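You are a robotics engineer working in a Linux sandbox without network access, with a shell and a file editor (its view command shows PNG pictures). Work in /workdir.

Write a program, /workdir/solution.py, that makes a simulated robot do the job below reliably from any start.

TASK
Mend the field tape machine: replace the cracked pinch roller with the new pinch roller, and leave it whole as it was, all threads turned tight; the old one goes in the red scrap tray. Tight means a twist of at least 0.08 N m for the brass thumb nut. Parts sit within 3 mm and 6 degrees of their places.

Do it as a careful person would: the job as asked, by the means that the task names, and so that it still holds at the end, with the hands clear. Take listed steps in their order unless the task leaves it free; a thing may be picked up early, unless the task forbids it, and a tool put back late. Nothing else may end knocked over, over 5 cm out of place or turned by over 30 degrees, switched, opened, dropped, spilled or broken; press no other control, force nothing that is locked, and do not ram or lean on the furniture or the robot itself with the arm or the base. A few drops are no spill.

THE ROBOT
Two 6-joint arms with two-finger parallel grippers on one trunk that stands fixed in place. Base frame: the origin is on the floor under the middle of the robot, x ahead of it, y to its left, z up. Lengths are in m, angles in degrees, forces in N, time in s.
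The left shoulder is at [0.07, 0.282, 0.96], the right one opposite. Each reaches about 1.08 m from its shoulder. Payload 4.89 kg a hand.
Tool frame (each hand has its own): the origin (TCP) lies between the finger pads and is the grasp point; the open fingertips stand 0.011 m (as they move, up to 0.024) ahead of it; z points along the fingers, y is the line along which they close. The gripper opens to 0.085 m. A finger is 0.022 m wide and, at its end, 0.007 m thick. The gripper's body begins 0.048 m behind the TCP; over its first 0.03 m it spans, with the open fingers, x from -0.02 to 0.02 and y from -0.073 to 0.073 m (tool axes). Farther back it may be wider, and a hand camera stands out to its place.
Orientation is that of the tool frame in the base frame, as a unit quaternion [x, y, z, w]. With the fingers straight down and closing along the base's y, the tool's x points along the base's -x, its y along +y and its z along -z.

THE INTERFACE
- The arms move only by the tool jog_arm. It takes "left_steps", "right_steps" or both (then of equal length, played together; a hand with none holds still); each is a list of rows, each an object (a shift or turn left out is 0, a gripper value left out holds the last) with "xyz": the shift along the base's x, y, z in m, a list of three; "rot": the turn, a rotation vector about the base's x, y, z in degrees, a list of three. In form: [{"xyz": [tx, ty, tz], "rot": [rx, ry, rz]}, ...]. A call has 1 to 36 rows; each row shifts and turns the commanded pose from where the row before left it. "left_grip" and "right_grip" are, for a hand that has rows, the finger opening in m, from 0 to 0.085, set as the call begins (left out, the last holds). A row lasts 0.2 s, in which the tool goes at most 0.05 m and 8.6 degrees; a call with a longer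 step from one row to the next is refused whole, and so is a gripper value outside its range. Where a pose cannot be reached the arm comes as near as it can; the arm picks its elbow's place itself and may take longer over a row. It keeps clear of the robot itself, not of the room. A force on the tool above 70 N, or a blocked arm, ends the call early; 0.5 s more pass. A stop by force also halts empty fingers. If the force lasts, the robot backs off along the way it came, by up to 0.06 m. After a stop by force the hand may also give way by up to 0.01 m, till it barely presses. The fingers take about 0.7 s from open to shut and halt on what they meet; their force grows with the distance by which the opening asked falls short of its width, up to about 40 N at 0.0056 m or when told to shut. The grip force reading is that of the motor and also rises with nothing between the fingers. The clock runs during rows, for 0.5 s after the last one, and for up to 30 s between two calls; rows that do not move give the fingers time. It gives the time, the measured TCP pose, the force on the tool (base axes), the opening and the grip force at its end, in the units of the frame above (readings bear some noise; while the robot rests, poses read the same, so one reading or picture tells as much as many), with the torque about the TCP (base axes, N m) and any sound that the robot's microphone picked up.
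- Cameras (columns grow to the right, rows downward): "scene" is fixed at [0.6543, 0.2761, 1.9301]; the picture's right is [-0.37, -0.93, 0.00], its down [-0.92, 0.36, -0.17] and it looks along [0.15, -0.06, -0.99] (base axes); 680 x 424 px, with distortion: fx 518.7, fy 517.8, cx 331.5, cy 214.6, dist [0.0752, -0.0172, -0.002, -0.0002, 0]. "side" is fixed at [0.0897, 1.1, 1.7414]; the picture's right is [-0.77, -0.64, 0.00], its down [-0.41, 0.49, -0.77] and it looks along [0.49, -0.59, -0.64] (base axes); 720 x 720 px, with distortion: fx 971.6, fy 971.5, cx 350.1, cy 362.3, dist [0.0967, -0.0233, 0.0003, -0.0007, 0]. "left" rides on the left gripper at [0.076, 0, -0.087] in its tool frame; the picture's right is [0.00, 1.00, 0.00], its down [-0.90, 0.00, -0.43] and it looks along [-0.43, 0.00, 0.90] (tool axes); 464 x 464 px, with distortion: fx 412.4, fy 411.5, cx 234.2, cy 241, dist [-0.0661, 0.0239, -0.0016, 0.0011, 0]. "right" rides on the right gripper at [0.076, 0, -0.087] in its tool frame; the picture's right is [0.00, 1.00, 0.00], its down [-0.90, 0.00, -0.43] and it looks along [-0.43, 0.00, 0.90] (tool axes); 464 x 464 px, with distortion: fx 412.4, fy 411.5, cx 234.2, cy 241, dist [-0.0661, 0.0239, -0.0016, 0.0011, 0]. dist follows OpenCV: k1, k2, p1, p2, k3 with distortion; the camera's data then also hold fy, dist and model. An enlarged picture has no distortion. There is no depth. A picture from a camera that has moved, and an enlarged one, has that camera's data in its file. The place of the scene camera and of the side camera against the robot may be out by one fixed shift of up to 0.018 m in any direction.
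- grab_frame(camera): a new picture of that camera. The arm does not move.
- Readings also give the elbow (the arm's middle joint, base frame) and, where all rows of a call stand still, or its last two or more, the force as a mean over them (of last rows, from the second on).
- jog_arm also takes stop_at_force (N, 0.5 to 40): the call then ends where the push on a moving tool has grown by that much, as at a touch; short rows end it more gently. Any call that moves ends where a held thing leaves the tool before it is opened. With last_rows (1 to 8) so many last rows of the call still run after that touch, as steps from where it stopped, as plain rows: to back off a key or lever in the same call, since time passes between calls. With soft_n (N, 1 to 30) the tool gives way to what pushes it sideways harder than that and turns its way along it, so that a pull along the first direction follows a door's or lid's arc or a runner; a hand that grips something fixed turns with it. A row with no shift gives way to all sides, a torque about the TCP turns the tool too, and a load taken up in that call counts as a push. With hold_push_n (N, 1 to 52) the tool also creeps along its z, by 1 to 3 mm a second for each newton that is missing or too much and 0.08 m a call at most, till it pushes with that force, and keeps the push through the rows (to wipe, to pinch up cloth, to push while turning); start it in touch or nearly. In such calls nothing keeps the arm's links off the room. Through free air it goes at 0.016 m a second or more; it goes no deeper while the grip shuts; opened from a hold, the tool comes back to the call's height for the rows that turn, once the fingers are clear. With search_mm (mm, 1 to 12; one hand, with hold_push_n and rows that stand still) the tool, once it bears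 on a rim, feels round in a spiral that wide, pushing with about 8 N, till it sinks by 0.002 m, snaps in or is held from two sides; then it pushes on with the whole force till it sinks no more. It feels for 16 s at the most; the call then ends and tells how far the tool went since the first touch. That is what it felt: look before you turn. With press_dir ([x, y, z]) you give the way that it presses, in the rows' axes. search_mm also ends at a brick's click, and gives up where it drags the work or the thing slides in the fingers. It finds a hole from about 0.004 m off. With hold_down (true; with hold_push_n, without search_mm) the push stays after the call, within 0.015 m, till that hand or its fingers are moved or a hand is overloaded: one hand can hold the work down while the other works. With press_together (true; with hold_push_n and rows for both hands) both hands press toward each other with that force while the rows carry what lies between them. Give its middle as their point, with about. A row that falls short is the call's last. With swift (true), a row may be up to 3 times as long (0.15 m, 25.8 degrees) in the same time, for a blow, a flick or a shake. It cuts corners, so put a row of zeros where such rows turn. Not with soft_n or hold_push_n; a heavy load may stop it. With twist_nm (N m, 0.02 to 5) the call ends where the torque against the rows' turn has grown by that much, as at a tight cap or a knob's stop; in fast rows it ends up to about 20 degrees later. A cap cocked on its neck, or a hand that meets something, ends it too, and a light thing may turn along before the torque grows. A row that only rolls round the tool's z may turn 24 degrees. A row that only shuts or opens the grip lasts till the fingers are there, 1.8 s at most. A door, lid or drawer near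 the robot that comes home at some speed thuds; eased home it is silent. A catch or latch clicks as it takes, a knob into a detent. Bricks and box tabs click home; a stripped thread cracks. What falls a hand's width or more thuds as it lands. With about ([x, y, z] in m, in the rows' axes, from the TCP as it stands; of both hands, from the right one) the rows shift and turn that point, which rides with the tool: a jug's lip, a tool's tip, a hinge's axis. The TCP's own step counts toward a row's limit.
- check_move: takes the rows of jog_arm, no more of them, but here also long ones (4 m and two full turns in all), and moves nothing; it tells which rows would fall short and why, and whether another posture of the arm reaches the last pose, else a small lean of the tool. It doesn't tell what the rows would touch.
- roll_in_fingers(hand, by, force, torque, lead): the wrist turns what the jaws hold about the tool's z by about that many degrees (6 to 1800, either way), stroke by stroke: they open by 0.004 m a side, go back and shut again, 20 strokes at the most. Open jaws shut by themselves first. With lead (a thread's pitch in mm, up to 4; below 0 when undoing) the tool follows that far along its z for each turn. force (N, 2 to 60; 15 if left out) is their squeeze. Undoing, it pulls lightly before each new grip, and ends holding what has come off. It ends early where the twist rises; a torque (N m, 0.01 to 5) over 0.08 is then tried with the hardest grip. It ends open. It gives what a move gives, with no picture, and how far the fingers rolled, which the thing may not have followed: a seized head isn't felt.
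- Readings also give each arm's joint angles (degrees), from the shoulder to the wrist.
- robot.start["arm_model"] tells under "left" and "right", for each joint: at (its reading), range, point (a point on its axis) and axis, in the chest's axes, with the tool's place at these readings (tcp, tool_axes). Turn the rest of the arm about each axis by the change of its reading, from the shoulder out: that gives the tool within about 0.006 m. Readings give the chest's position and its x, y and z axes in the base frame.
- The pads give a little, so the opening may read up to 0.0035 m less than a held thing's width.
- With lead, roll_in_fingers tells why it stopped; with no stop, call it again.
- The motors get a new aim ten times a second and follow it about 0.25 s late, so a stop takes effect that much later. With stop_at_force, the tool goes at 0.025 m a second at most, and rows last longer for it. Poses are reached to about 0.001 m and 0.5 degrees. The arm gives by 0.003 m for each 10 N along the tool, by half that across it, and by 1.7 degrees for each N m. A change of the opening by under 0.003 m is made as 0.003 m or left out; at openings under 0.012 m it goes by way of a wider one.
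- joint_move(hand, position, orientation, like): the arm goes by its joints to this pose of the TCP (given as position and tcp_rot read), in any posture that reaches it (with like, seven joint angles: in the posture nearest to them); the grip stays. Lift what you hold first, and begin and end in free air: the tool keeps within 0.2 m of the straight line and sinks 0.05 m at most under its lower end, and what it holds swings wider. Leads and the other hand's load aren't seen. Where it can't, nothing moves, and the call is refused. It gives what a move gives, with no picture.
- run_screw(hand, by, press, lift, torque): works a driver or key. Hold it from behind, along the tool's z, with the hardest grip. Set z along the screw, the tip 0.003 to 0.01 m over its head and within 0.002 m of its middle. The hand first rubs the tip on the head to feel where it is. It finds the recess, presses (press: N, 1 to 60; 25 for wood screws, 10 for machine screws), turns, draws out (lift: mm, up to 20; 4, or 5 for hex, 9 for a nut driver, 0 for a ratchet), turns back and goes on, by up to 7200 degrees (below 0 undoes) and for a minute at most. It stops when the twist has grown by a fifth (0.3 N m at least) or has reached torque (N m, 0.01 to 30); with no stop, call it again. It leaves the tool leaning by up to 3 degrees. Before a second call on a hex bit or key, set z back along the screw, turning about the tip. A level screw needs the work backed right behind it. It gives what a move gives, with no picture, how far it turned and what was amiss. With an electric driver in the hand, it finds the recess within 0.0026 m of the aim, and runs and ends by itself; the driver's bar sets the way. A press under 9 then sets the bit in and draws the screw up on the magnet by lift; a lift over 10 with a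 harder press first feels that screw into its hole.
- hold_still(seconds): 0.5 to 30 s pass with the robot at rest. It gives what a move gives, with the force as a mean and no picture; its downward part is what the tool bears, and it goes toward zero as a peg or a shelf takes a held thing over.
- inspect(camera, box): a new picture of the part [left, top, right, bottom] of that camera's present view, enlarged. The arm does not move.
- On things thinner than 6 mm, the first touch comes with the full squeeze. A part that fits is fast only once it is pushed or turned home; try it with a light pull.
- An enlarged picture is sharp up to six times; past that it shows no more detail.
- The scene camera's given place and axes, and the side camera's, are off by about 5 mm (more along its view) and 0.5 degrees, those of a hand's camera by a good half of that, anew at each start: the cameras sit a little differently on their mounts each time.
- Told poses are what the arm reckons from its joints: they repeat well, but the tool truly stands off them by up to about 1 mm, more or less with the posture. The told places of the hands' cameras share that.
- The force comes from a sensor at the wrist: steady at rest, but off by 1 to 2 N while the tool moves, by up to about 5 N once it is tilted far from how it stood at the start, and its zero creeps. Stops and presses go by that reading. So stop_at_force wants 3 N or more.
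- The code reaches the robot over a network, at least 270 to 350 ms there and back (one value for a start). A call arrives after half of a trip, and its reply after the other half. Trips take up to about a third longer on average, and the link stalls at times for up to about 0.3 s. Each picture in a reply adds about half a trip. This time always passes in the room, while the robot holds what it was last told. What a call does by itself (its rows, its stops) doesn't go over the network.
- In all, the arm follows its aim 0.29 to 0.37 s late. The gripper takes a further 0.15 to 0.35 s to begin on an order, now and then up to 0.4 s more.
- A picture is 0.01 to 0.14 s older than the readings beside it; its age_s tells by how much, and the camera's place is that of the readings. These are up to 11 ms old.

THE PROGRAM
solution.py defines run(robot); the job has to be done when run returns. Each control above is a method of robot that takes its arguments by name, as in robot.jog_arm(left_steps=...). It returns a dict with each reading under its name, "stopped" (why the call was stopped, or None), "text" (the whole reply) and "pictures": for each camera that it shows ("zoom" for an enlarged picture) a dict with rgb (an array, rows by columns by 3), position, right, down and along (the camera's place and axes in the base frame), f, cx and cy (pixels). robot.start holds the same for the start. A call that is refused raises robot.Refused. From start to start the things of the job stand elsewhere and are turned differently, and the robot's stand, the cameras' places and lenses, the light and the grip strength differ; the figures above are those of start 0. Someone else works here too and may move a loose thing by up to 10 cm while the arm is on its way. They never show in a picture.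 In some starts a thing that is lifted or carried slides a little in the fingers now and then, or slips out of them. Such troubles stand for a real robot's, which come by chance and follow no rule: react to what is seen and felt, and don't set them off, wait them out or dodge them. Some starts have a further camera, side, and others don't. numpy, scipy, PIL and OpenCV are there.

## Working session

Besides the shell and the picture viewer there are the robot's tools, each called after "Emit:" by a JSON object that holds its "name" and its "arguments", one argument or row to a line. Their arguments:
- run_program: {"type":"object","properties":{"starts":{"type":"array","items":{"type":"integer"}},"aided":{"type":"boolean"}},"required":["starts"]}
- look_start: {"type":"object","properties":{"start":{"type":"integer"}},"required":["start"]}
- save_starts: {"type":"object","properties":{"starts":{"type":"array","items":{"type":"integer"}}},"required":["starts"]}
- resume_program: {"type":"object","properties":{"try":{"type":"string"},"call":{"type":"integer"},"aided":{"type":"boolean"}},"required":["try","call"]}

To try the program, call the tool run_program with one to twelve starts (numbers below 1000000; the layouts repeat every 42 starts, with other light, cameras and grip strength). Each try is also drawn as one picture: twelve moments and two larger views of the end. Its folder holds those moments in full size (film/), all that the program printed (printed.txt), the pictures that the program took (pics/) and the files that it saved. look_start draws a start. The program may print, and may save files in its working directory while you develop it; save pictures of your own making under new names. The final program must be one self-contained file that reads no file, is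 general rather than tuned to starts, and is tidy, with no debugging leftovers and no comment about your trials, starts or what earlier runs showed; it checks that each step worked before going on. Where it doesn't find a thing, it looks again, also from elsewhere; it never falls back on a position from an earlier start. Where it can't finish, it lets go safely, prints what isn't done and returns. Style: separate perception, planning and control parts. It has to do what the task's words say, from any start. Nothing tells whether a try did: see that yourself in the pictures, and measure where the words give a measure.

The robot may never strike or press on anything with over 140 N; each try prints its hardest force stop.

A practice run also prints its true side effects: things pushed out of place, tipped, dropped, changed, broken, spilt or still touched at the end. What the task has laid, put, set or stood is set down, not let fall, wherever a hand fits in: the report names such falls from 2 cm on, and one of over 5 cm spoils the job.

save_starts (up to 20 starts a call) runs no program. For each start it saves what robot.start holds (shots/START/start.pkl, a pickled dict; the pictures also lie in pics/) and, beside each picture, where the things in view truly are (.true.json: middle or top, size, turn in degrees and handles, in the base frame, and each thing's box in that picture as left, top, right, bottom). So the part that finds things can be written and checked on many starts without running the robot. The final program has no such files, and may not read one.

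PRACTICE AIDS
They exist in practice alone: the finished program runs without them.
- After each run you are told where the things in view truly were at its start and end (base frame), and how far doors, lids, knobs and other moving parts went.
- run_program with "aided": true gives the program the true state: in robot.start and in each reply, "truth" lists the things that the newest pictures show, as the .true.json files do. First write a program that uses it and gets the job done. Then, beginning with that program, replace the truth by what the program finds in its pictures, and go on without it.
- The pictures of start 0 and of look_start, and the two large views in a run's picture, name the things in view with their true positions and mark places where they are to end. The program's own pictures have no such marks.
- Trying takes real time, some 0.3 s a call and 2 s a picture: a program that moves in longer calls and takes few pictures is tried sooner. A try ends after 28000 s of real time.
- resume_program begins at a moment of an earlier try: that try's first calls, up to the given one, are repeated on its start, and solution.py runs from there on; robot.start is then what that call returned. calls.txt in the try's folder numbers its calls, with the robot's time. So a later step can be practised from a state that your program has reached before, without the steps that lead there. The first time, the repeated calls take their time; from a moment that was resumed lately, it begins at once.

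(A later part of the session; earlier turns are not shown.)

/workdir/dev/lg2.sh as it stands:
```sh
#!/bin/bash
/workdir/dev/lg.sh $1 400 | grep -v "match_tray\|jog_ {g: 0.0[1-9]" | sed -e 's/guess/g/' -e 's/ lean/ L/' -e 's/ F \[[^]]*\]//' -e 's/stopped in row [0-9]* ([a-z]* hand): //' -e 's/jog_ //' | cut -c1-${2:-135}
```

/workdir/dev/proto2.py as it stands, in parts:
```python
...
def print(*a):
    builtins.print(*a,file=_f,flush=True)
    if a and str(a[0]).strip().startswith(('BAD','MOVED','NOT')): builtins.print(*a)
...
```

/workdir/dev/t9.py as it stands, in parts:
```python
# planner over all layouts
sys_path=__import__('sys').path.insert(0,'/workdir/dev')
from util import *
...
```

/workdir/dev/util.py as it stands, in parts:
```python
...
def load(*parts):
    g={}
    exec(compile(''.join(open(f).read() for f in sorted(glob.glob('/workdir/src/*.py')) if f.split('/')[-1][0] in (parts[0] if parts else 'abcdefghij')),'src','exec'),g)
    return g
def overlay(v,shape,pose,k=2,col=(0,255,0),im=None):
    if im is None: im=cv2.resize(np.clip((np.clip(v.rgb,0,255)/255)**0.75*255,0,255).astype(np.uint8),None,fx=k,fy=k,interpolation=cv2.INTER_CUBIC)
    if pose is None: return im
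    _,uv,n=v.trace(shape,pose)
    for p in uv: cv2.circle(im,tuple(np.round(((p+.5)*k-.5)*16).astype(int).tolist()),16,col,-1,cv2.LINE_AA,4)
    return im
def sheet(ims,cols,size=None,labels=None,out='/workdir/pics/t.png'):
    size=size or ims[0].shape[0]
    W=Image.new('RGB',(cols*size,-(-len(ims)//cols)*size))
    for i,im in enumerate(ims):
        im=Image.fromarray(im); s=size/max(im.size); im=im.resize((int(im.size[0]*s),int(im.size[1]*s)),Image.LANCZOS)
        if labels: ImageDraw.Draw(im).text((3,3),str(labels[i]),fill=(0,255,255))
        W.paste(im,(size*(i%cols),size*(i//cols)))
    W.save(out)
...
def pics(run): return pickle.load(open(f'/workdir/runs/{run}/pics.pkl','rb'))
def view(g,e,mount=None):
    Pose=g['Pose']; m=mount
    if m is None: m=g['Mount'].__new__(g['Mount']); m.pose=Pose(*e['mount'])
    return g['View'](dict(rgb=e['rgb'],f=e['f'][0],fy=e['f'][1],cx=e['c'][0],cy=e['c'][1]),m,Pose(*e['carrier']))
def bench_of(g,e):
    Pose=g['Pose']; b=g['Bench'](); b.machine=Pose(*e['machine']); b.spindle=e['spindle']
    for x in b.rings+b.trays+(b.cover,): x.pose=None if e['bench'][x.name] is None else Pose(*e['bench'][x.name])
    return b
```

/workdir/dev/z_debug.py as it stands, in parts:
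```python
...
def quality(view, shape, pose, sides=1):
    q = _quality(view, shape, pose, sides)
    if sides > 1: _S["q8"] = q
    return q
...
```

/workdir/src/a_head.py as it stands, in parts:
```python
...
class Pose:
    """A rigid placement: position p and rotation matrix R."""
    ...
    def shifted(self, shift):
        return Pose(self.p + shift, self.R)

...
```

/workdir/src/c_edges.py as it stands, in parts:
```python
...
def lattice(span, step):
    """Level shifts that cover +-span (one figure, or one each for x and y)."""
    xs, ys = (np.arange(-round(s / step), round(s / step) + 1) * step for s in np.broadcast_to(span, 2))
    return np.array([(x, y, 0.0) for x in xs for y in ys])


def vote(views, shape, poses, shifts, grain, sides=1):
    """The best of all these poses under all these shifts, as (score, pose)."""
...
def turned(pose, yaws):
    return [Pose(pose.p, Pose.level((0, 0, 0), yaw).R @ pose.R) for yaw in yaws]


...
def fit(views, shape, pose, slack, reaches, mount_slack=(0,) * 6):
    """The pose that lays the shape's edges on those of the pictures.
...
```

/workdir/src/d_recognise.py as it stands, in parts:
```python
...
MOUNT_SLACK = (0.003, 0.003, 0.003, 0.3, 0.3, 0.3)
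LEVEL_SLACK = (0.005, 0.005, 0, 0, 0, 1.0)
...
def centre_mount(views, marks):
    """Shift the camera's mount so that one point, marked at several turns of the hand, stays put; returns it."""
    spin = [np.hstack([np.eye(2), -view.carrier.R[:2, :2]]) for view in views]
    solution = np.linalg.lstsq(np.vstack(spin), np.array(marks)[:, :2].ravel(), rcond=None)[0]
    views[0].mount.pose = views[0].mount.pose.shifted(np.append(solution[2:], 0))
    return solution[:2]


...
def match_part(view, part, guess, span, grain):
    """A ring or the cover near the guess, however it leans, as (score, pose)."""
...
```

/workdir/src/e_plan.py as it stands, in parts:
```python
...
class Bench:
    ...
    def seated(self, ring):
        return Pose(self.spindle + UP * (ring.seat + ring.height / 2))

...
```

```bash
cd /workdir; cat dev/lg.sh; grep -n "" runs/022_start93/log.txt | sed -n '1,200p' | grep -v "match_tray" | cut -c1-210 | awk -F: '$1<=22 || $1>=62'
```

```text
#!/bin/bash
sed -e 's/stopped: stopped in row [0-9]* ([a-z]* hand): //' -e 's/TOUCH.*/TOUCH/' -e "s/'stop_at_force'/sf/" -e "s/'[a-z]*_grip'/g/" -e 's/ pinch roller//' -e 's/brass thumb //' -e 's/, /,/g' -e 's/\(0\.[0-9]\{4\}\)[0-9]*/\1/g' /workdir/runs/$1/log.txt | cut -c1-${2:-170}
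1:   0.0 == find the machine
2:   0.0 spot_machine 0.64 [0.762 0.306 0.83 ] yaw 0.0 
3:  10.7 match_machine 0.69 [0.7606 0.3063 0.8283] yaw -0.2 
4:  29.4   l jog_ {'left_grip': 0.0} [0.76, 0.3065, 0.9176] F [0.0, 0.0, 0.2] op 0.0
5:  33.8   l jog_ {'stop_at_force': 3.5} [0.7597, 0.3062, 0.8992] F [0.1, -1.1, 0.9] op 0.0 stopped in row 18 (left hand): TOUCH; the commanded pose now lies on the row's line, as far along as t
6:  33.8 calibrate 0.54 [0.7612 0.3052 0.83  ] yaw -0.2 [75.1, -2.7, -87.1]
7:  33.8 == find the trays and the new roller
10:  56.8 calibrate 0.66 [0.8198 0.0452 0.755 ] yaw -0.7 [73.6, 1.1, -80.0]
13:  68.7 sight #8 r new pinch roller  q 0.89/0.81 OK guess [-5.4, -232.5, -62.0] shift [3.2, 0.7, -5.8] lean 0.9 err [1.0, 0.4, -5.9] tilt 0
14:  68.7 == take the cover off
15:  85.4   l jog_ {'left_grip': 0.057999999999999996} [0.7596, 0.3052, 0.9092] F [0.7, 0.2, 0.9] op 0.0577
16:  85.4 sight #9 l head cover  q 0.87/0.74 OK guess [0.0, 0.0, 0.0] shift [-0.4, 0.3, 0.4] lean 0.3 err [-0.3, 0.5, -0.2] tilt 0
17:  92.0   l jog_ {'stop_at_force': 7} [0.7591, 0.3057, 0.8776] F [0.3, 0.7, 0.8] op 0.0577
18:  94.3   l jog_ {'left_grip': 0.0} [0.761, 0.3056, 0.8785] F [6.1, -0.1, 0.8] op 0.0468
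19:  94.3 sight #10 l head cover held q 0.80/0.57 OK guess [-0.4, 0.3, 0.4] shift [0.2, 0.1, 0.3] lean 0.3 err [-0.2, 0.6, 0.1] tilt 0
20:  98.1   l jog_ {} [0.7588, 0.3054, 0.8933] F [-0.2, 1.3, -0.4] op 0.0468 heard: pop
21: 100.7 sight #11 l head cover held q 0.79/0.57 OK guess [-2.9, 1.0, 46.6] shift [-0.0, -0.0, 0.0] lean 0.6 err [-0.7, 0.9, 0.1] tilt 1
22: 105.9 sight #12 l head cover held q 0.94/0.80 OK guess [93.5, 75.4, 48.3] shift [0.1, 0.4, -0.1] lean 0.7 err [1.0, 0.3, 0.6] tilt 0
62: 409.8   l jog_ {'left_grip': 0.03604} [0.7587, 0.2692, 0.901] F [-0.7, 0.6, -0.1] op 0.0356
63: 409.8 sight #26 l cracked pinch roller  q 0.81/-9.00 OK guess [-3.1, -36.2, 14.0] shift [-0.1, 0.3, 0.5] lean 0.2 err [-0.2, 0.3, 0.4] tilt 0
64: 416.6   l jog_ {'stop_at_force': 7} [0.7587, 0.2693, 0.8644] F [0.3, 0.2, 0.8] op 0.0356
65: 418.2   l jog_ {'left_grip': 0.0} [0.7587, 0.2693, 0.8645] F [0.1, -0.1, 1.0] op 0.0249
66: 421.6 sight #27 l cracked pinch roller held q 0.70/-9.00 OK guess [-3.2, -36.0, 53.7] shift [-0.0, 0.1, 0.0] lean 0.6 err [-0.2, 0.2, 0.7] tilt 0
67: 421.6 plan_carry spare tray yaw -0 tilt 0.2
68: 427.4 sight #28 l cracked pinch roller held q 0.68/-9.00 OK guess [-8.4, -280.6, -51.3] shift [0.0, 0.0, -0.0] lean 0.4 err [-0.2, -0.4, 0.6] tilt 0
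69: 427.4 plan_carry spare tray yaw -0 tilt 0.1
70: 433.1   l jog_ {'stop_at_force': 4} [0.7528, 0.0242, 0.7886] F [-0.2, -0.4, 0.8] op 0.0249 stopped in row 10 (left hand): TOUCH; the commanded pose now lies on the row's line, as far along as t
71: 434.7   l jog_ {'left_grip': 0.03604} [0.7528, 0.0242, 0.7886] F [-0.4, 0.0, 0.3] op 0.0361
72: 437.1 sight #29 l cracked pinch roller  q 0.75/-9.00 OK guess [-8.0, -281.0, -61.4] shift [0.5, 0.3, -0.6] lean 0.0 err [0.6, 0.5, -0.0] tilt 0
73: 437.1 plan_pickup right yaw -0 tilt 0.0
74: 449.7   r jog_ {'right_grip': 0.03604} [0.7519, 0.025, 0.8184] F [-0.8, 1.1, 0.4] op 0.0364
75: 449.7 sight #30 r cracked pinch roller  q 0.72/-9.00 OK guess [-7.5, -280.7, -62.0] shift [1.4, 0.3, -4.7] lean 1.7 err [2.0, 0.8, -4.7] tilt 0
76: 453.1 sight #31 r cracked pinch roller  q 0.69/-9.00 OK guess [-6.2, -280.4, -66.7] shift [0.1, -0.1, -0.5] lean 1.4 err [2.0, 0.7, -5.2] tilt 0
77: 460.0   r jog_ {'stop_at_force': 7} [0.7536, 0.0253, 0.7878] F [-0.3, 1.0, 0.3] op 0.0364
78: 461.9   r jog_ {'right_grip': 0.0} [0.7536, 0.0254, 0.7879] F [-0.4, 1.2, 0.3] op 0.0249
79: 463.9 sight #32 r cracked pinch roller held q 0.69/-9.00 OK guess [-6.0, -280.9, -56.1] shift [0.3, 1.0, 0.3] lean 1.3 err [2.3, 0.4, -4.8] tilt 0
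80: 463.9 plan_carry scrap tray yaw -0 tilt 1.2
81: 468.3 sight #33 r cracked pinch roller held q 0.57/-9.00 OK guess [51.7, -412.6, -41.8] shift [0.1, 0.0, -0.0] lean 0.5 err [2.3, 0.4, -4.9] tilt 1
82: 468.3 plan_carry scrap tray yaw -0 tilt 0.8
83: 475.0   r jog_ {'stop_at_force': 4} [0.8099, -0.1082, 0.7864] F [0.1, 0.5, 0.2] op 0.0249
86: 489.4 sight #35 r cracked pinch roller held q 0.63/-9.00 OK guess [32.1, -412.6, -54.6] shift [0.0, -0.0, -0.1] lean 0.5 err [1.7, 0.4, -5.7] tilt 1
87: 489.4 plan_carry scrap tray yaw -0 tilt 1.1
88: 495.9   r jog_ {'stop_at_force': 4} [0.7904, -0.1073, 0.7867] F [0.0, 1.4, 0.3] op 0.0249
91: 501.9 plan_carry scrap tray yaw -30 tilt 1.1
92: 509.9 sight #37 r cracked pinch roller held q 0.75/-9.00 OK guess [50.7, -412.4, -54.3] shift [-0.1, 0.0, 0.2] lean 0.7 err [2.2, -0.3, -5.2] tilt 1
93: 509.9 plan_carry scrap tray yaw -30 tilt 0.6
94: 516.5   r jog_ {'stop_at_force': 4} [0.8094, -0.1073, 0.7863] F [-0.1, 0.9, 0.6] op 0.0249
97: 530.7 sight #39 r cracked pinch roller held q 0.76/-9.00 OK guess [31.7, -412.8, -55.1] shift [0.1, -0.1, -0.2] lean 0.4 err [2.4, -0.8, -5.3] tilt 1
98: 530.7 plan_carry scrap tray yaw -30 tilt 0.7
99: 537.3   r jog_ {'stop_at_force': 4} [0.7896, -0.1072, 0.7857] F [0.2, 0.5, 0.4] op 0.0249
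102: 555.7   r jog_ {'stop_at_force': 4} [0.7599, -0.0149, 0.922] F [0.2, 0.9, 0.2] op 0.0249
103: 563.9   r jog_ {'stop_at_force': 4} [0.7593, -0.015, 0.886] F [0.2, 0.8, -0.3] op 0.0249
104: 572.2   r jog_ {'stop_at_force': 4} [0.7597, -0.0149, 0.8495] F [-0.1, 0.0, -0.2] op 0.0249
105: 580.4   r jog_ {'stop_at_force': 4} [0.7592, -0.015, 0.814] F [0.1, 0.8, -0.4] op 0.0249
106: 586.0   r jog_ {'stop_at_force': 4} [0.7594, -0.0148, 0.7937] F [-0.3, 0.5, 1.0] op 0.0249 stopped in row 24 (right hand): TOUCH; the commanded pose now lies on the row's line, as far along as 
107: 587.6   r jog_ {'right_grip': 0.03604} [0.7594, -0.0148, 0.7937] F [-0.1, 0.6, 0.1] op 0.0361
```

```bash
cd /workdir; grep -H "calibrate" runs/0{17,18,19,20,22}_*/log.txt 2>/dev/null | awk 'NR%2==0' | cut -c1-120; for r in runs/0{17,18,19,20,22}_*; do grep -m1 "sight.* r new" $r/log.txt | sed -e 's/.*q /q /' -e "s|^|$r |"; done; python - <<'EOF'
import sys; sys.path.insert(0,'dev')
from util import *
G=load('abcdefgh'); P=pics('022_start93')
for i,e in enumerate(P[:10]): print(i,e['hand'],e['t'],e['point'], np.round(e['mount'][0]*1000,1))
b=bench_of(G,P[8]); m=view(G,P[8]).mount
ims=[overlay(view(G,P[i],m),b.spare.shape,b.spare.pose,2) for i in (3,4,5)]
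sheet(ims,3,660)
EOF
```

```text
runs/017_start13/log.txt:  55.4 calibrate 0.73 [ 0.9108 -0.1121  0.7546] yaw -5.7 [74.7, -0.6, -80.7]
runs/017_start14/log.txt:  56.4 calibrate 0.69 [0.9113 0.0418 0.7548] yaw 7.6 [76.6, 0.4, -84.0]
runs/017_start25/log.txt:  57.1 calibrate 0.74 [ 0.9155 -0.0603  0.7556] yaw -0.1 [75.8, -0.2, -86.2]
runs/017_start3/log.txt:  55.2 calibrate 0.72 [ 0.8624 -0.0045  0.7546] yaw -3.6 [75.0, 1.2, -81.9]
runs/017_start61/log.txt:  55.6 calibrate 0.66 [0.9159 0.0401 0.7554] yaw -0.3 [74.5, -0.5, -87.3]
runs/017_start64/log.txt:  54.5 calibrate 0.76 [ 0.9076 -0.1208  0.7549] yaw 2.4 [77.0, 0.6, -95.3]
runs/017_start69/log.txt:  52.6 calibrate 0.73 [ 0.7499 -0.0999  0.7552] yaw 1.6 [76.0, 0.9, -87.9]
runs/017_start76/log.txt:  55.9 calibrate 0.81 [ 0.901  -0.0182  0.755 ] yaw -1.1 [77.9, 1.9, -92.9]
runs/018_start13/log.txt:  54.7 calibrate 0.72 [ 0.9107 -0.1124  0.7547] yaw -5.7 [74.4, -0.8, -80.8]
runs/018_start15/log.txt:  53.1 calibrate 0.84 [ 0.7923 -0.0201  0.7539] yaw -1.7 [79.0, 1.9, -90.1]
runs/018_start16/log.txt:  55.2 calibrate 0.69 [ 0.8052 -0.0483  0.7542] yaw 1.2 [77.4, 0.4, -82.3]
runs/018_start17/log.txt:  54.4 calibrate 0.68 [ 8.156e-01 -8.000e-04  7.549e-01] yaw 3.4 [76.0, 1.4, -90.0]
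runs/018_start18/log.txt:  53.8 calibrate 0.76 [ 0.8599 -0.0127  0.7549] yaw -3.1 [75.3, 1.1, -90.6]
runs/018_start19/log.txt:  58.7 calibrate 0.69 [0.9152 0.0401 0.7554] yaw -0.3 [74.8, 1.4, -85.2]
runs/018_start25/log.txt:  56.5 calibrate 0.73 [ 0.9153 -0.0598  0.7556] yaw -0.1 [75.7, 0.4, -86.3]
runs/018_start3/log.txt:  54.7 calibrate 0.73 [ 0.8622 -0.0042  0.7545] yaw -3.4 [74.9, 0.9, -81.8]
runs/019_start20/log.txt:  53.7 calibrate 0.73 [ 0.766  -0.059   0.7548] yaw -3.6 [77.1, 1.0, -83.5]
runs/019_start22/log.txt:  56.9 calibrate 0.79 [ 0.9074 -0.1206  0.7545] yaw 2.3 [78.6, 3.2, -89.9]
runs/019_start23/log.txt:  58.8 calibrate 0.80 [ 0.8503 -0.1182  0.7547] yaw 5.5 [76.5, -0.5, -87.8]
runs/019_start24/log.txt:  56.7 calibrate 0.82 [ 0.8016 -0.1177  0.7546] yaw -1.6 [73.9, 2.1, -88.5]
runs/019_start26/log.txt:  57.0 calibrate 0.81 [0.8575 0.0277 0.7548] yaw 0.7 [75.8, 1.4, -84.1]
runs/019_start27/log.txt:  57.0 calibrate 0.71 [ 0.7494 -0.0995  0.7545] yaw 1.6 [74.9, -0.5, -84.0]
runs/020_start22/log.txt:  55.2 calibrate 0.78 [ 0.9073 -0.1206  0.7546] yaw 2.4 [78.5, 3.2, -90.1]
runs/020_start23/log.txt:  57.3 calibrate 0.80 [ 0.8506 -0.1178  0.7549] yaw 5.4 [76.6, 0.0, -88.2]
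runs/020_start24/log.txt:  54.8 calibrate 0.82 [ 0.8016 -0.1177  0.7546] yaw -1.6 [73.9, 2.3, -88.5]
runs/020_start26/log.txt:  55.1 calibrate 0.80 [0.8574 0.0271 0.7548] yaw 0.6 [76.0, 0.9, -84.0]
runs/022_start86/log.txt:  57.4 calibrate 0.75 [ 0.9148 -0.0149  0.7546] yaw -2.3 [77.0, 1.9, -90.9]
runs/022_start88/log.txt:  50.7 calibrate 0.73 [ 0.76   -0.0588  0.7553] yaw -0.4 [77.3, 0.4, -92.8]
runs/022_start93/log.txt:  56.8 calibrate 0.66 [0.8198 0.0452 0.755 ] yaw -0.7 [73.6, 1.1, -80.0]
runs/022_start94/log.txt:  55.7 calibrate 0.68 [0.8659 0.0465 0.7548] yaw 2.6 [76.6, 1.6, -86.0]
runs/017_start13 q 0.95 OK guess [66.4, -263.3, -62.0] shift [0.6, -0.1, 0.0] lean 0.0 err [0.8, -0.1, -0.4] tilt 0
runs/017_start14 q 0.92 OK guess [122.2, -265.4, -62.0] shift [0.7, 0.1, 0.0] lean 0.0 err [1.2, 0.6, -0.2] tilt 0
runs/017_start25 q 0.66 OK guess [95.9, -413.4, -58.5] shift [12.4, -8.9, -4.0] lean 89.5 err [179.1, -416.4, 6.1] tilt 0
runs/017_start3 q 0.89 OK guess [45.4, -301.2, -62.0] shift [-0.1, -0.4, 0.0] lean 0.0 err [1.4, -0.2, -0.4] tilt 0
runs/017_start61 q 0.85 OK guess [131.1, -285.7, -62.0] shift [1.4, 0.3, 0.0] lean 0.0 err [0.4, -0.1, 0.4] tilt 0
runs/017_start64 q 0.97 OK guess [89.9, -317.3, -62.0] shift [-0.1, 0.4, 0.0] lean 0.0 err [0.3, -1.2, -0.1] tilt 0
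runs/017_start69 q 0.94 OK guess [118.9, -311.1, -62.0] shift [0.7, 0.7, 0.0] lean 0.0 err [0.3, 0.4, 0.2] tilt 0
runs/017_start76 q 0.92 OK guess [109.2, -277.5, -62.0] shift [0.8, 0.8, 0.0] lean 0.0 err [0.6, -0.5, -0.0] tilt 0
runs/018_start13 q 0.95/0.93 OK guess [66.9, -264.6, -62.0] shift [0.6, 0.9, 0.0] lean 0.0 err [0.9, -0.6, -0.3] tilt 0
runs/018_start15 q 0.95/0.92 OK guess [10.2, -288.4, -62.0] shift [-0.1, 0.1, 0.0] lean 0.0 err [1.4, -0.2, -1.1] tilt 0
runs/018_start16 q 0.96/0.95 OK guess [30.0, -284.1, -62.0] shift [-0.3, -0.4, 0.0] lean 0.0 err [0.5, 0.6, -0.8] tilt 0
runs/018_start17 q 0.95/0.94 OK guess [124.6, -242.2, -62.0] shift [0.6, 1.0, 0.0] lean 0.0 err [1.5, -0.1, -0.1] tilt 0
runs/018_start18 q 0.94/0.89 OK guess [-9.8, -264.8, -62.0] shift [0.8, -0.1, 0.0] lean 0.0 err [0.5, -0.2, -0.1] tilt 0
runs/018_start19 q 0.93/0.86 OK guess [129.4, -289.0, -62.0] shift [0.4, 0.3, 0.0] lean 0.0 err [0.2, -0.1, 0.4] tilt 0
runs/018_start25 q 0.29/-0.01 MISSED guess [83.3, -315.8, -56.5] truly [-71.8, -6.3, -68.6] 0
runs/018_start3 q 0.91/0.79 OK guess [44.9, -300.8, -62.0] shift [1.0, -0.3, 0.0] lean 0.0 err [1.5, 0.3, -0.5] tilt 0
runs/019_start20 q 0.93/0.90 OK guess [59.6, -232.0, -62.0] shift [0.8, -0.5, 0.0] lean 0.0 err [0.7, -0.1, -0.2] tilt 0
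runs/019_start22 q 0.90/0.86 OK guess [87.2, -317.8, -62.0] shift [0.9, -0.6, 0.0] lean 0.0 err [0.2, -0.8, -0.5] tilt 0
runs/019_start23 q 0.98/0.96 OK guess [-0.4, -308.6, -62.0] shift [0.6, 0.3, 0.0] lean 0.0 err [1.3, -0.0, -0.3] tilt 0
runs/019_start24 q 0.95/0.92 OK guess [119.7, -227.4, -62.0] shift [-0.2, 0.5, 0.0] lean 0.0 err [1.6, -0.1, -0.4] tilt 0
runs/019_start26 q 0.97/0.94 OK guess [62.6, -322.3, -62.0] shift [0.4, -0.2, 0.0] lean 0.0 err [0.4, 1.2, -0.2] tilt 0
runs/019_start27 q 0.88/0.78 OK guess [117.3, -310.3, -62.0] shift [0.3, 0.1, 0.0] lean 0.0 err [-0.6, 0.8, -0.5] tilt 0
runs/020_start22 q 0.91/0.87 OK guess [87.3, -318.3, -62.0] shift [0.8, -0.1, 0.0] lean 0.0 err [0.6, -0.8, -0.4] tilt 0
runs/020_start23 q 0.97/0.94 OK guess [-0.4, -308.1, -62.0] shift [0.5, 0.1, 0.0] lean 0.0 err [1.2, 0.1, -0.1] tilt 0
runs/020_start24 q 0.95/0.92 OK guess [120.2, -227.7, -62.0] shift [-0.3, 0.8, 0.0] lean 0.0 err [1.8, -0.1, -0.4] tilt 0
runs/020_start26 q 0.97/0.94 OK guess [62.6, -323.1, -62.0] shift [0.8, 0.1, 0.0] lean 0.0 err [0.2, 0.6, -0.2] tilt 0
runs/022_start86 q 0.92/0.73 OK guess [75.3, -323.5, -62.0] shift [0.9, -0.5, 0.0] lean 0.0 err [0.2, 0.2, -0.4] tilt 0
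runs/022_start88 q 0.95/0.90 OK guess [119.3, -291.4, -62.0] shift [-0.3, -0.2, 0.0] lean 0.0 err [0.4, 0.4, 0.3] tilt 0
runs/022_start93 q 0.89/0.81 OK guess [-5.4, -232.5, -62.0] shift [3.2, 0.7, -5.8] lean 0.9 err [1.0, 0.4, -5.9] tilt 0
runs/022_start94 q 0.96/0.94 OK guess [135.2, -283.1, -62.0] shift [0.8, 0.8, 0.0] lean 0.0 err [2.2, -0.4, -0.2] tilt 0
0 left 10.7 None [ 74.9  -1.1 -86.2]
1 left 15.9 None [ 74.9  -1.1 -86.2]
2 left 21.9 None [ 74.9  -1.1 -86.2]
3 right 43.5 None [ 75.9  -0.8 -87. ]
4 right 51.4 None [ 75.9  -0.8 -87. ]
5 right 56.8 None [ 75.9  -0.8 -87. ]
6 right 61.7 None [ 73.6   1.1 -80. ]
7 right 68.7 None [ 73.6   1.1 -80. ]
8 right 68.7 [0.75484344 0.07271298 0.76796365] [ 73.6   1.1 -80. ]
9 left 85.4 None [ 75.1  -2.7 -87.1]
```

View /workdir/pics/t.png

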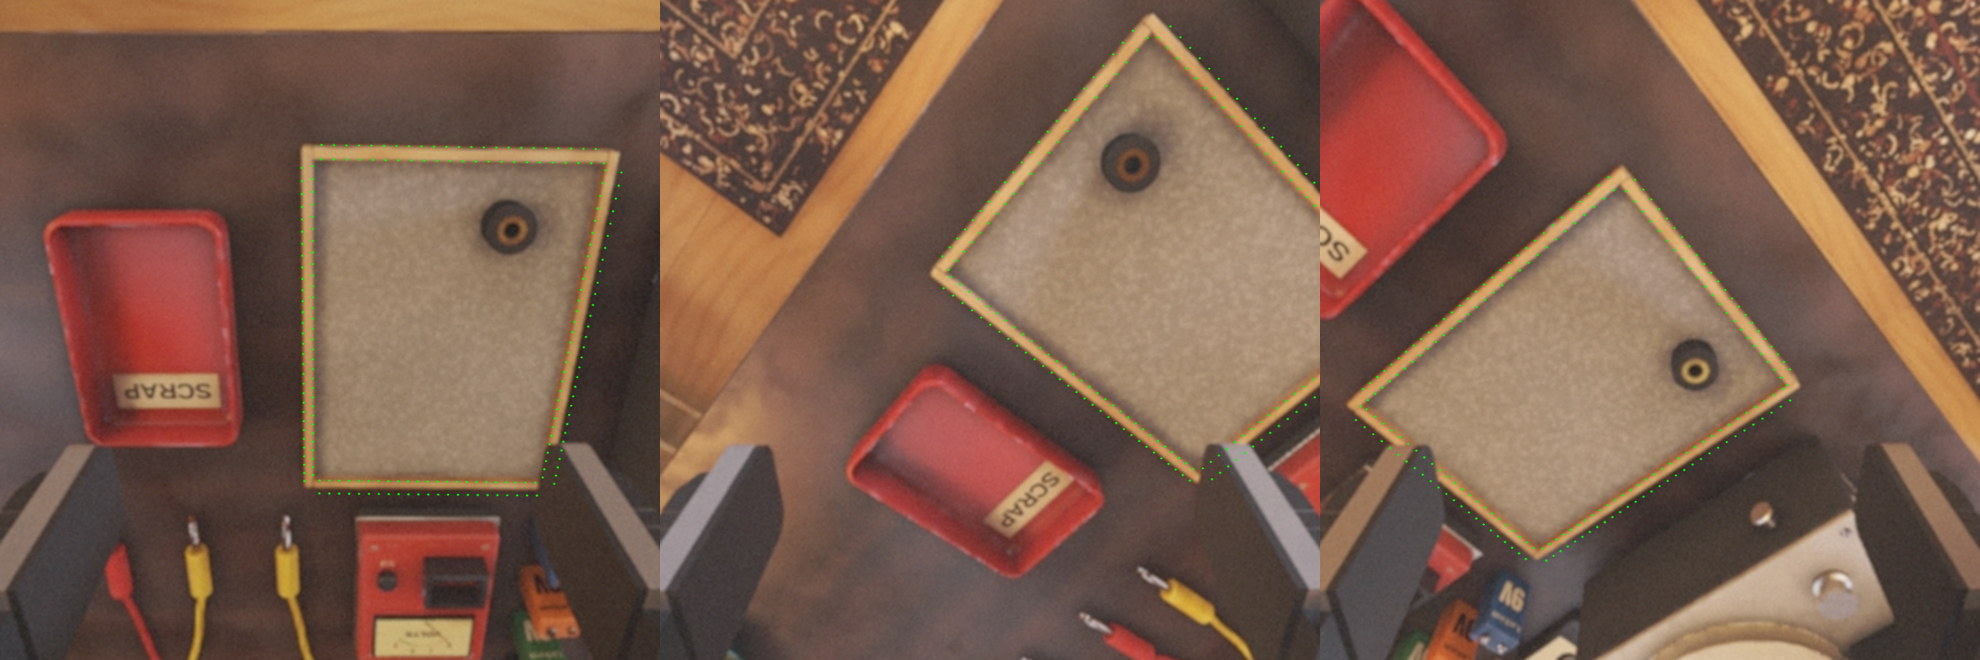

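```bash
cd /workdir; cat > dev/t19.py <<'EOF'
import sys; sys.path.insert(0,'/workdir/dev')
from util import *
from multiprocessing import Pool
import os
G=load('abcdefgh'); globals().update({k:v for k,v in G.items() if not k.startswith('__') and k!='view'})
def job(run):
    P=pics(run); idx=[i for i,e in enumerate(P[:8]) if e['hand']=='right' and e['point'] is None][:3]
    z=[e for e in P if e.get('part')=='new pinch roller' and e['hand']=='right' and e.get('ok')]
    e=z[0]; b=bench_of(G,e); tr=e['truth']['new pinch roller']['centre']
    # depth error by the ring
    v=view(G,e); s,p=match_part(v,b.new,Pose(tr),0.008,0.0008); zerr=(p.p[2]-tr[2])*1000
    true_z=e['mount'][0][2]*1000+zerr
    out=[]
    for dz in (-0.009,-0.006,-0.003,0,0.003,0.006,0.009):
        m=view(G,P[idx[0]]).mount; m.pose=m.pose.shifted((0,0,dz)); vs=[view(G,P[i],m) for i in idx]
        shape=b.spare.shape; pose=b.spare.pose; marks=[]
        for w in vs:
            _,seen=vote([w],shape,turned(pose,(0,-0.5,0.5)),lattice(0.014,0.001),0.002)
            marks.append(fit([w],shape,seen,LEVEL_SLACK,(0.0015,0.001)).p)
        pose=Pose(np.append(centre_mount(vs,marks),pose.p[2]),pose.R)
        pose=fit(vs,shape,pose,LEVEL_SLACK,(0.0015,0.001,0.001),MOUNT_SLACK)
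        out.append('%5.1f:%.2f/%.2f'%(m.pose.p[2]*1000-true_z,np.mean([quality(w,shape,pose) for w in vs]),np.mean([quality(w,shape,pose,4) for w in vs])))
    return '%-12s zerr %5.1f true %.1f | '%(run,zerr,true_z)+' '.join(out)
runs=sorted({r.split('_')[1]:r for r in (p.split('/')[-2] for p in sorted(glob.glob('/workdir/runs/0*/pics.pkl')))}.values())
def safe(r):
    try: return job(r)
    except Exception as x: return r+' '+repr(x)
with Pool(os.cpu_count()) as pool:
    for l in pool.imap(safe,runs): print(l,flush=True)
EOF
nproc; time python dev/t19.py
```

```text
2
016_start0   zerr  -0.5 true -88.0 |  -7.6:0.76/0.53  -6.8:0.78/0.58   0.5:0.87/0.74   0.6:0.87/0.74   0.8:0.87/0.74   6.3:0.75/0.51   6.2:0.75/0.50
016_start21  zerr  -0.9 true -88.6 |  -7.9:0.77/0.56  -4.3:0.72/0.48   0.7:0.87/0.77   0.9:0.87/0.77   6.3:0.73/0.45   7.0:0.72/0.57   7.3:0.72/0.57
017_start14  zerr   0.1 true -83.9 |  -9.8:0.74/0.48  -9.0:0.78/0.58  -5.6:0.67/0.33  -0.4:0.84/0.74  -0.3:0.84/0.74  -0.1:0.84/0.74   5.5:0.71/0.50
017_start61  zerr   0.0 true -87.3 |  -9.3:0.70/0.44  -8.8:0.70/0.46  -0.1:0.79/0.64  -0.1:0.79/0.64   0.1:0.79/0.64   5.4:0.68/0.44   5.4:0.68/0.44
017_start64  zerr  -0.2 true -95.5 |   0.2:0.85/0.67   0.4:0.85/0.67   6.2:0.70/0.36   6.8:0.70/0.51  10.5:0.64/0.45  15.1:0.64/0.36  14.8:0.64/0.35
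017_start69  zerr   0.7 true -87.2 |  -8.6:0.77/0.58  -8.6:0.73/0.53  -0.8:0.84/0.74  -0.6:0.84/0.74  -0.5:0.84/0.74   5.6:0.69/0.47   6.3:0.65/0.41
017_start76  zerr   0.4 true -92.5 |  -0.6:0.87/0.79  -0.4:0.87/0.79  -0.3:0.87/0.79   5.5:0.72/0.45   6.3:0.72/0.56   9.5:0.66/0.49  14.0:0.70/0.43
018_start13  zerr   0.1 true -80.7 | -15.5:0.61/0.30 -12.7:0.66/0.43  -8.0:0.73/0.55  -7.5:0.73/0.56  -2.9:0.74/0.59  -0.1:0.84/0.74  -0.0:0.84/0.74
018_start15  zerr  -1.1 true -91.2 |  -4.5:0.76/0.57   1.0:0.89/0.84   1.1:0.89/0.84   1.3:0.89/0.84   7.6:0.72/0.50   8.2:0.71/0.54  14.2:0.66/0.48
018_start16  zerr  -0.8 true -83.0 | -12.2:0.66/0.45  -8.5:0.72/0.50  -6.4:0.71/0.50  -4.8:0.69/0.43   0.7:0.84/0.74   0.8:0.84/0.74   1.0:0.84/0.74
018_start17  zerr   0.7 true -89.3 |  -9.5:0.75/0.50  -0.8:0.81/0.60  -0.7:0.81/0.60  -0.5:0.81/0.60   4.9:0.70/0.43   5.2:0.69/0.54  11.0:0.63/0.41
018_start18  zerr  -0.2 true -90.8 |  -7.3:0.76/0.55   0.1:0.86/0.71   0.2:0.86/0.71   0.4:0.86/0.71   6.7:0.67/0.35   9.6:0.62/0.42  15.4:0.64/0.37
018_start19  zerr   0.6 true -84.6 |  -9.9:0.74/0.51  -6.0:0.72/0.49  -5.8:0.71/0.47  -0.7:0.84/0.73  -0.6:0.84/0.73   5.1:0.71/0.52   5.5:0.64/0.39
018_start25 IndexError('list index out of range')
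018_start3   zerr  -0.3 true -82.1 | -12.5:0.67/0.41  -9.2:0.72/0.43  -6.2:0.71/0.53  -6.0:0.72/0.55   0.3:0.85/0.73   0.4:0.85/0.73   0.6:0.85/0.74
019_start20  zerr   0.1 true -83.4 | -12.3:0.65/0.34  -8.2:0.76/0.56  -7.6:0.76/0.56  -1.6:0.79/0.69  -0.1:0.85/0.72   0.0:0.85/0.72   5.9:0.69/0.48
019_start27  zerr  -0.6 true -84.6 |  -8.7:0.76/0.51  -8.6:0.76/0.52  -4.6:0.71/0.43   0.4:0.83/0.70   0.5:0.83/0.70   0.6:0.83/0.70   5.6:0.73/0.46
020_start22  zerr   0.2 true -89.9 |  -8.0:0.76/0.55  -0.4:0.85/0.67  -0.3:0.85/0.67  -0.1:0.85/0.67   5.6:0.70/0.41   7.1:0.61/0.34  12.3:0.63/0.40
020_start23  zerr   0.1 true -88.1 |  -8.7:0.80/0.58  -6.1:0.79/0.58  -0.1:0.86/0.76   0.1:0.88/0.80   0.3:0.88/0.81   6.5:0.72/0.58   6.8:0.72/0.58
020_start24  zerr   0.2 true -88.3 |  -7.5:0.82/0.67  -6.8:0.81/0.69  -0.3:0.88/0.80  -0.2:0.88/0.80   4.0:0.75/0.52   6.8:0.74/0.60   7.0:0.74/0.60
020_start26  zerr  -0.1 true -84.1 |  -8.8:0.83/0.63  -8.5:0.83/0.64  -8.2:0.83/0.67  -3.0:0.81/0.68   0.1:0.89/0.81   0.2:0.89/0.81   6.3:0.70/0.45
022_start86  zerr  -0.2 true -91.1 |  -5.7:0.76/0.53  -0.2:0.86/0.70  -0.0:0.86/0.70   5.8:0.70/0.45   6.0:0.70/0.45  13.7:0.53/0.39  12.3:0.65/0.41
022_start88  zerr   0.7 true -92.2 |  -0.8:0.83/0.60  -0.7:0.83/0.60  -0.6:0.83/0.60   4.3:0.71/0.34   5.6:0.65/0.38  10.6:0.58/0.25  13.5:0.64/0.30
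022_start93  zerr  -5.9 true -85.9 |  -8.2:0.71/0.38  -7.7:0.71/0.38  -6.8:0.74/0.45   1.7:0.81/0.57   1.8:0.81/0.57   1.9:0.81/0.57   6.2:0.72/0.36
022_start94  zerr   0.5 true -85.5 |  -9.8:0.66/0.38  -8.3:0.70/0.41  -1.3:0.82/0.62  -0.7:0.82/0.62  -0.6:0.82/0.62   4.1:0.68/0.43   6.3:0.66/0.44
real	0m26.601s
user	0m45.578s
sys	0m1.571s
```

```bash
cd /workdir; for s in 94 86 88; do echo "=== $s"; dev/lg2.sh 022_start$s 150 | grep -n "MISSED\|roll \|==\|left the\|search\|heard" | cut -c1-190 | grep -v "^[0-9]*: *[0-9.]* == \(find\|lay\|take\)"; done
```

```text
=== 94
15:  97.3   l {} [0.811,0.3054,0.8935] op 0.0472 heard: pop
21: 127.5 == undo the thumb nut
24: 216.1   l roll {'hand': 'left','by': -1800,'lead': -1.0,'force': 30} [0.8081,0.2694,0.8878] op 0.0288 fingers rolled: -871.0 strokes: 7
27: 299.9   l roll {'hand': 'left','by': -1800,'lead': -1.0,'force': 30} [0.8082,0.2693,0.8917] op 0.0284 fingers rolled: -870.0 strokes: 6
30: 353.4   l roll {'hand': 'left','by': -1800,'lead': -1.0,'force': 30} [0.8086,0.2695,0.8971] op 0.018 fingers rolled: -510.0 strokes: 4 stopped: it ha
50: 403.4 == put the cracked roller in the scrap tray
71: 478.2 == fit the new roller
82: 524.0   l {'hold_push_n': 8,'search_mm': 3} [0.8038,0.2691,0.8684] op 0.0244 the left tool went since the first touch: [-0.0009,0.0002,0.0] it sank a
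85: 529.9 == fit the collar
97: 561.7 == fit the thumb nut
104: 581.1   l {} [0.8095,0.2692,0.9055] op 0.0 the held thing left the tool; the commanded pose is now the measured one
117: 623.0 == tighten the thumb nut
120: 697.8   l roll {'hand': 'left','by': 1800,'lead': 1.0,'force': 30,'torque': 0.15} [0.8085,0.2698,0.8895] op 0.0284 fingers rolled: 1050.0 strokes: 7
124: 780.2   l roll {'hand': 'left','by': 1800,'lead': 1.0,'force': 30,'torque': 0.15} [0.8089,0.2695,0.8863] op 0.0284 fingers rolled: 1050.0 strokes: 7
128: 812.6   l roll {'hand': 'left','by': 1800,'lead': 1.0,'force': 30,'torque': 0.15} [0.8083,0.2696,0.886] op 0.028 fingers rolled: 61.0 strokes: 3 stop
130: 816.8 == put the cover back
140: 867.6   l {'hold_push_n': 20} [0.811,0.3047,0.8986] op 0.0 heard: snap
=== 86
15:  99.8   l {} [0.8589,0.2551,0.8936] op 0.0467 heard: pop
21: 130.9 == undo the thumb nut
24: 207.9   l roll {'hand': 'left','by': -1800,'lead': -1.0,'force': 30} [0.8581,0.2187,0.8877] op 0.0289 fingers rolled: -691.0 strokes: 6
27: 294.8   l roll {'hand': 'left','by': -1800,'lead': -1.0,'force': 30} [0.8577,0.2189,0.8909] op 0.0283 fingers rolled: -870.0 strokes: 6
30: 364.5   l roll {'hand': 'left','by': -1800,'lead': -1.0,'force': 30} [0.8581,0.2191,0.8967] op 0.0181 fingers rolled: -690.0 strokes: 5 stopped: it h
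50: 415.2 == put the cracked roller in the scrap tray
71: 492.3 == fit the new roller
78: 517.5   r {} [0.8513,0.0005,0.7994] op 0.0 the held thing left the tool; the commanded pose is now the measured one
91: 577.3 == fit the collar
103: 610.1 == fit the thumb nut
115: 639.8 == tighten the thumb nut
118: 717.6   l roll {'hand': 'left','by': 1800,'lead': 1.0,'force': 30,'torque': 0.15} [0.8576,0.2183,0.889] op 0.0279 fingers rolled: 1060.0 strokes: 7
122: 803.9   l roll {'hand': 'left','by': 1800,'lead': 1.0,'force': 30,'torque': 0.15} [0.8579,0.2191,0.8848] op 0.0289 fingers rolled: 1060.0 strokes: 7
126: 836.2   l roll {'hand': 'left','by': 1800,'lead': 1.0,'force': 30,'torque': 0.15} [0.858,0.2189,0.886] op 0.0276 fingers rolled: 27.0 strokes: 2 stop
128: 840.6 == put the cover back
138: 890.1   l {'hold_push_n': 20} [0.861,0.2548,0.8984] op 0.0 heard: snap
=== 88
15:  90.7   l {} [0.7105,0.2052,0.8948] op 0.0466 heard: pop
21: 120.7 == undo the thumb nut
24: 208.9   l roll {'hand': 'left','by': -1800,'lead': -1.0,'force': 30} [0.707,0.1687,0.8881] op 0.0289 fingers rolled: -861.0 strokes: 7
27: 292.2   l roll {'hand': 'left','by': -1800,'lead': -1.0,'force': 30} [0.7073,0.1684,0.8929] op 0.0289 fingers rolled: -860.0 strokes: 6
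30: 345.1   l roll {'hand': 'left','by': -1800,'lead': -1.0,'force': 30} [0.7073,0.1683,0.8965] op 0.0189 fingers rolled: -500.0 strokes: 4 stopped: it h
50: 392.7 == put the cracked roller in the scrap tray
71: 465.4 == fit the new roller
82: 507.9   l {'hold_push_n': 8,'search_mm': 3} [0.7055,0.1677,0.8648] op 0.0241 the left tool went since the first touch: [0.001,-0.0004,0.0] it sank an
85: 513.4 == fit the collar
96: 544.4 == fit the thumb nut
108: 572.9 == tighten the thumb nut
111: 647.6   l roll {'hand': 'left','by': 1800,'lead': 1.0,'force': 30,'torque': 0.15} [0.7081,0.1682,0.8894] op 0.0285 fingers rolled: 1060.0 strokes: 7
115: 730.5   l roll {'hand': 'left','by': 1800,'lead': 1.0,'force': 30,'torque': 0.15} [0.7072,0.1681,0.8864] op 0.0289 fingers rolled: 1060.0 strokes: 7
119: 761.0   l roll {'hand': 'left','by': 1800,'lead': 1.0,'force': 30,'torque': 0.15} [0.7073,0.1683,0.8868] op 0.0285 fingers rolled: 19.0 strokes: 2 st
123: 849.9   l roll {'hand': 'left','by': -1800,'lead': -1.0,'force': 30} [0.7073,0.168,0.8897] op 0.0281 fingers rolled: -861.0 strokes: 7
126: 932.9   l roll {'hand': 'left','by': -1800,'lead': -1.0,'force': 30} [0.7075,0.1681,0.8907] op 0.0281 fingers rolled: -860.0 strokes: 6
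129: 985.3   l roll {'hand': 'left','by': -1800,'lead': -1.0,'force': 30} [0.7078,0.1679,0.8964] op 0.0181 fingers rolled: -500.0 strokes: 4 stopped: it h
140:1080.2   l roll {'hand': 'left','by': 1800,'lead': 1.0,'force': 30,'torque': 0.15} [0.708,0.1685,0.8908] op 0.0281 fingers rolled: 1060.0 strokes: 7
144:1162.4   l roll {'hand': 'left','by': 1800,'lead': 1.0,'force': 30,'torque': 0.15} [0.7072,0.168,0.8846] op 0.0289 fingers rolled: 1060.0 strokes: 7
148:1193.4   l roll {'hand': 'left','by': 1800,'lead': 1.0,'force': 30,'torque': 0.15} [0.7074,0.1681,0.8868] op 0.0278 fingers rolled: 29.0 strokes: 2 st
150:1197.5 == put the cover back
161:1248.3   l {'hold_push_n': 35} [0.7107,0.2039,0.8989] op 0.0 heard: snap
```

```bash
cd /workdir; dev/lg2.sh 022_start88 200 | sed -n '96,150p' | cut -c1-200; python - <<'EOF'
import sys; sys.path.insert(0,'dev')
from util import *
G=load('abcdefgh'); P=pics('022_start88')
ims=[];lab=[]
idx=[i for i,e in enumerate(P) if e.get('part')=='brass thumb nut' and 640<e['t']<770 or 1190<e['t']<1200]
for i in idx:
    e=P[i]; b=bench_of(G,e); v=view(G,e)
    s,p=G['match_on_spindle'](v,b.nut,b.spindle)
    ims.append(overlay(v,b.nut.threaded_shape,p,1)); lab.append('%d t%.0f s%.2f above %.1f'%(i,e['t'],s,1000*(p.p[2]-b.seated(b.nut).p[2])))
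print(lab); sheet(ims,3,520,lab)
EOF
```

```text
 544.4 == fit the thumb nut
 544.4 plan_pickup left yaw -0 tilt 0.0
 547.8 sight #43 l nut  q 0.68/-9.00 OK g [-14.8,51.2,9.0] shift [-0.3,0.0,0.0] L 0.0 err [-0.3,-0.7,0.3] tilt 0
 554.3   l {sf: 7} [0.6962,0.2549,0.8606] op 0.0314
 556.0   l {g: 0.0} [0.6962,0.2549,0.8607] op 0.0189
 558.0 sight #44 l nut held q 0.71/-9.00 OK g [-15.1,51.1,20.9] shift [-0.1,-0.6,0.7] L 0.5 err [-0.4,-1.4,0.9] tilt 0
 558.0 plan_carry spindle yaw -0 tilt 0.0
 561.7 sight #45 l nut held q 0.76/-9.00 OK g [-3.3,-36.0,54.7] shift [0.3,-0.0,-0.4] L 0.8 err [-0.3,-1.0,0.6] tilt 0
 561.7 plan_carry spindle yaw -0 tilt -0.0
 567.2   l {sf: 5} [0.7075,0.1682,0.8922] op 0.0189 TOUCH
 569.0   l {sf: 5} [0.7075,0.1681,0.8922] op 0.0189 TOUCH
 572.9 sight #46 l nut  q 0.66/-9.00 OK g [-3.5,-36.1,40.8] shift [0.6,0.2,-1.4] L 0.5 err [-0.2,-0.9,-0.3] tilt 0
 572.9 == tighten the thumb nut
 575.5 sight #47 l nut  q 0.70/-9.00 OK g [-2.9,-36.0,39.4] shift [-0.6,-0.1,0.9] L 0.8 err [-0.8,-1.0,0.5] tilt 0
 581.7   l {sf: 7} [0.7078,0.1683,0.8914] op 0.0296
 647.6   l roll {'hand': 'left','by': 1800,'lead': 1.0,'force': 30,'torque': 0.15} [0.7081,0.1682,0.8894] op 0.0285 fingers rolled: 1060.0 strokes: 7
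 651.1 sight #48 l nut  q 0.72/-9.00 OK g [-3.5,-36.1,40.3] shift [0.4,0.3,-2.5] L 0.6 err [-0.4,-0.7,1.1] tilt 0
 657.9 sight #49 l nut  q 0.71/-9.00 OK g [-3.1,-35.8,37.8] shift [-0.5,-0.1,-0.6] L 0.8 err [-0.9,-0.9,0.5] tilt 0
 664.1   l {sf: 7} [0.7076,0.1681,0.8886] op 0.0281
 730.5   l roll {'hand': 'left','by': 1800,'lead': 1.0,'force': 30,'torque': 0.15} [0.7072,0.1681,0.8864] op 0.0289 fingers rolled: 1060.0 strokes: 7
 734.0 sight #50 l nut  q 0.69/-9.00 OK g [-3.5,-35.9,37.2] shift [0.8,0.0,-2.2] L 0.4 err [-0.0,-0.9,1.2] tilt 0
 740.8 sight #51 l nut  q 0.68/-9.00 OK g [-2.7,-35.9,35.0] shift [-1.3,-0.2,0.4] L 2.8 err [-1.3,-1.1,1.7] tilt 0
 747.0   l {sf: 7} [0.7073,0.1683,0.8867] op 0.0289
 761.0   l roll {'hand': 'left','by': 1800,'lead': 1.0,'force': 30,'torque': 0.15} [0.7073,0.1683,0.8868] op 0.0285 fingers rolled: 19.0 strokes: 2 stopped: the twist at the wrist rose to the torque a
 764.5 sight #52 l nut  q 0.67/-9.00 OK g [-4.0,-36.1,35.4] shift [-0.2,0.8,0.4] L 3.0 err [-1.5,-0.3,2.0] tilt 0
 767.9 sight #53 l nut  q 0.75/-9.00 OK g [-4.2,-35.3,35.8] shift [0.0,-0.5,-0.3] L 2.8 err [-1.5,-0.8,1.7] tilt 0
 774.0   l {sf: 7} [0.7074,0.1685,0.887] op 0.0285
 849.9   l roll {'hand': 'left','by': -1800,'lead': -1.0,'force': 30} [0.7073,0.168,0.8897] op 0.0281 fingers rolled: -861.0 strokes: 7
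 859.0 sight #54 l nut  q 0.69/-9.00 OK g [-4.1,-35.8,35.5] shift [1.3,-0.2,0.2] L 0.3 err [-0.2,-1.0,-1.1] tilt 0
 865.2   l {sf: 7} [0.7071,0.1679,0.8881] op 0.0281
 932.9   l roll {'hand': 'left','by': -1800,'lead': -1.0,'force': 30} [0.7075,0.1681,0.8907] op 0.0281 fingers rolled: -860.0 strokes: 6
 942.1 sight #55 l nut  q 0.71/-9.00 OK g [-2.9,-36.1,35.7] shift [-0.0,-0.1,2.3] L 0.5 err [-0.2,-1.1,-0.7] tilt 0
 948.2   l {sf: 7} [0.7077,0.168,0.8894] op 0.0281
 985.3   l roll {'hand': 'left','by': -1800,'lead': -1.0,'force': 30} [0.7078,0.1679,0.8964] op 0.0181 fingers rolled: -500.0 strokes: 4 stopped: it has come off its thread and is still held
 986.5   l {g: 0.0} [0.7078,0.1679,0.8964] op 0.0181
 988.2 sight #56 l nut held q 0.64/-9.00 OK g [-2.8,-35.7,50.7] shift [0.5,-0.3,1.5] L 0.9 err [0.4,-1.0,1.5] tilt 0
 988.2 plan_carry spindle yaw -0 tilt 0.5
 994.6 sight #57 l nut held q 0.70/-9.00 OK g [-3.1,-36.4,51.7] shift [-0.1,-0.0,0.0] L 0.5 err [-1.5,-1.3,1.0] tilt 0
 994.6 plan_carry spindle yaw -0 tilt 0.8
 999.9   l {sf: 5} [0.7073,0.1681,0.8914] op 0.0181 TOUCH
1001.6   l {sf: 5} [0.7073,0.1681,0.8914] op 0.0181 TOUCH
1005.4 sight #58 l nut  q 0.69/-9.00 OK g [-3.5,-36.1,41.6] shift [-0.1,0.0,-1.0] L 0.6 err [-0.9,-1.0,0.8] tilt 0
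1008.0 sight #59 l nut  q 0.72/-9.00 OK g [-3.6,-36.1,40.5] shift [0.1,0.1,0.6] L 0.9 err [-0.8,-1.0,1.4] tilt 0
1014.2   l {sf: 7} [0.7075,0.168,0.8925] op 0.03
1080.2   l roll {'hand': 'left','by': 1800,'lead': 1.0,'force': 30,'torque': 0.15} [0.708,0.1685,0.8908] op 0.0281 fingers rolled: 1060.0 strokes: 7
1083.6 sight #60 l nut  q 0.76/-9.00 OK g [-3.5,-36.0,41.1] shift [0.6,0.3,-3.3] L 0.5 err [-0.2,-0.7,1.1] tilt 0
1090.5 sight #61 l nut  q 0.71/-9.00 OK g [-2.9,-35.8,37.8] shift [-0.8,-0.4,-0.3] L 0.9 err [-1.0,-1.1,0.8] tilt 0
1096.7   l {sf: 7} [0.708,0.1684,0.8874] op 0.0281
1162.4   l roll {'hand': 'left','by': 1800,'lead': 1.0,'force': 30,'torque': 0.15} [0.7072,0.168,0.8846] op 0.0289 fingers rolled: 1060.0 strokes: 7
1165.8 sight #62 l nut  q 0.74/-9.00 OK g [-3.7,-36.2,37.5] shift [0.9,0.4,-1.9] L 0.8 err [-0.1,-0.7,0.8] tilt 0
1172.7 sight #63 l nut  q 0.74/-9.00 OK g [-2.7,-35.8,35.6] shift [-1.3,-0.4,-0.1] L 2.5 err [-1.4,-1.1,0.7] tilt 0
1178.8   l {sf: 7} [0.7072,0.1681,0.8867] op 0.0289
1193.4   l roll {'hand': 'left','by': 1800,'lead': 1.0,'force': 30,'torque': 0.15} [0.7074,0.1681,0.8868] op 0.0278 fingers rolled: 29.0 strokes: 2 stopped: the twist at the wrist rose to the torque a
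1197.5 sight #64 l nut  q 0.77/-9.00 OK g [-4.1,-36.2,35.4] shift [0.1,-0.1,-0.0] L 2.0 err [-1.3,-1.2,1.7] tilt 0
1197.5 == put the cover back
['48 t651 s0.72 above 3.8', '49 t658 s0.71 above 3.2', '50 t734 s0.69 above 1.0', '51 t741 s0.68 above 1.4', '52 t764 s0.67 above 1.8', '53 t768 s0.75 above 1.5', '64 t1198 s0.77 above 1.4']
```

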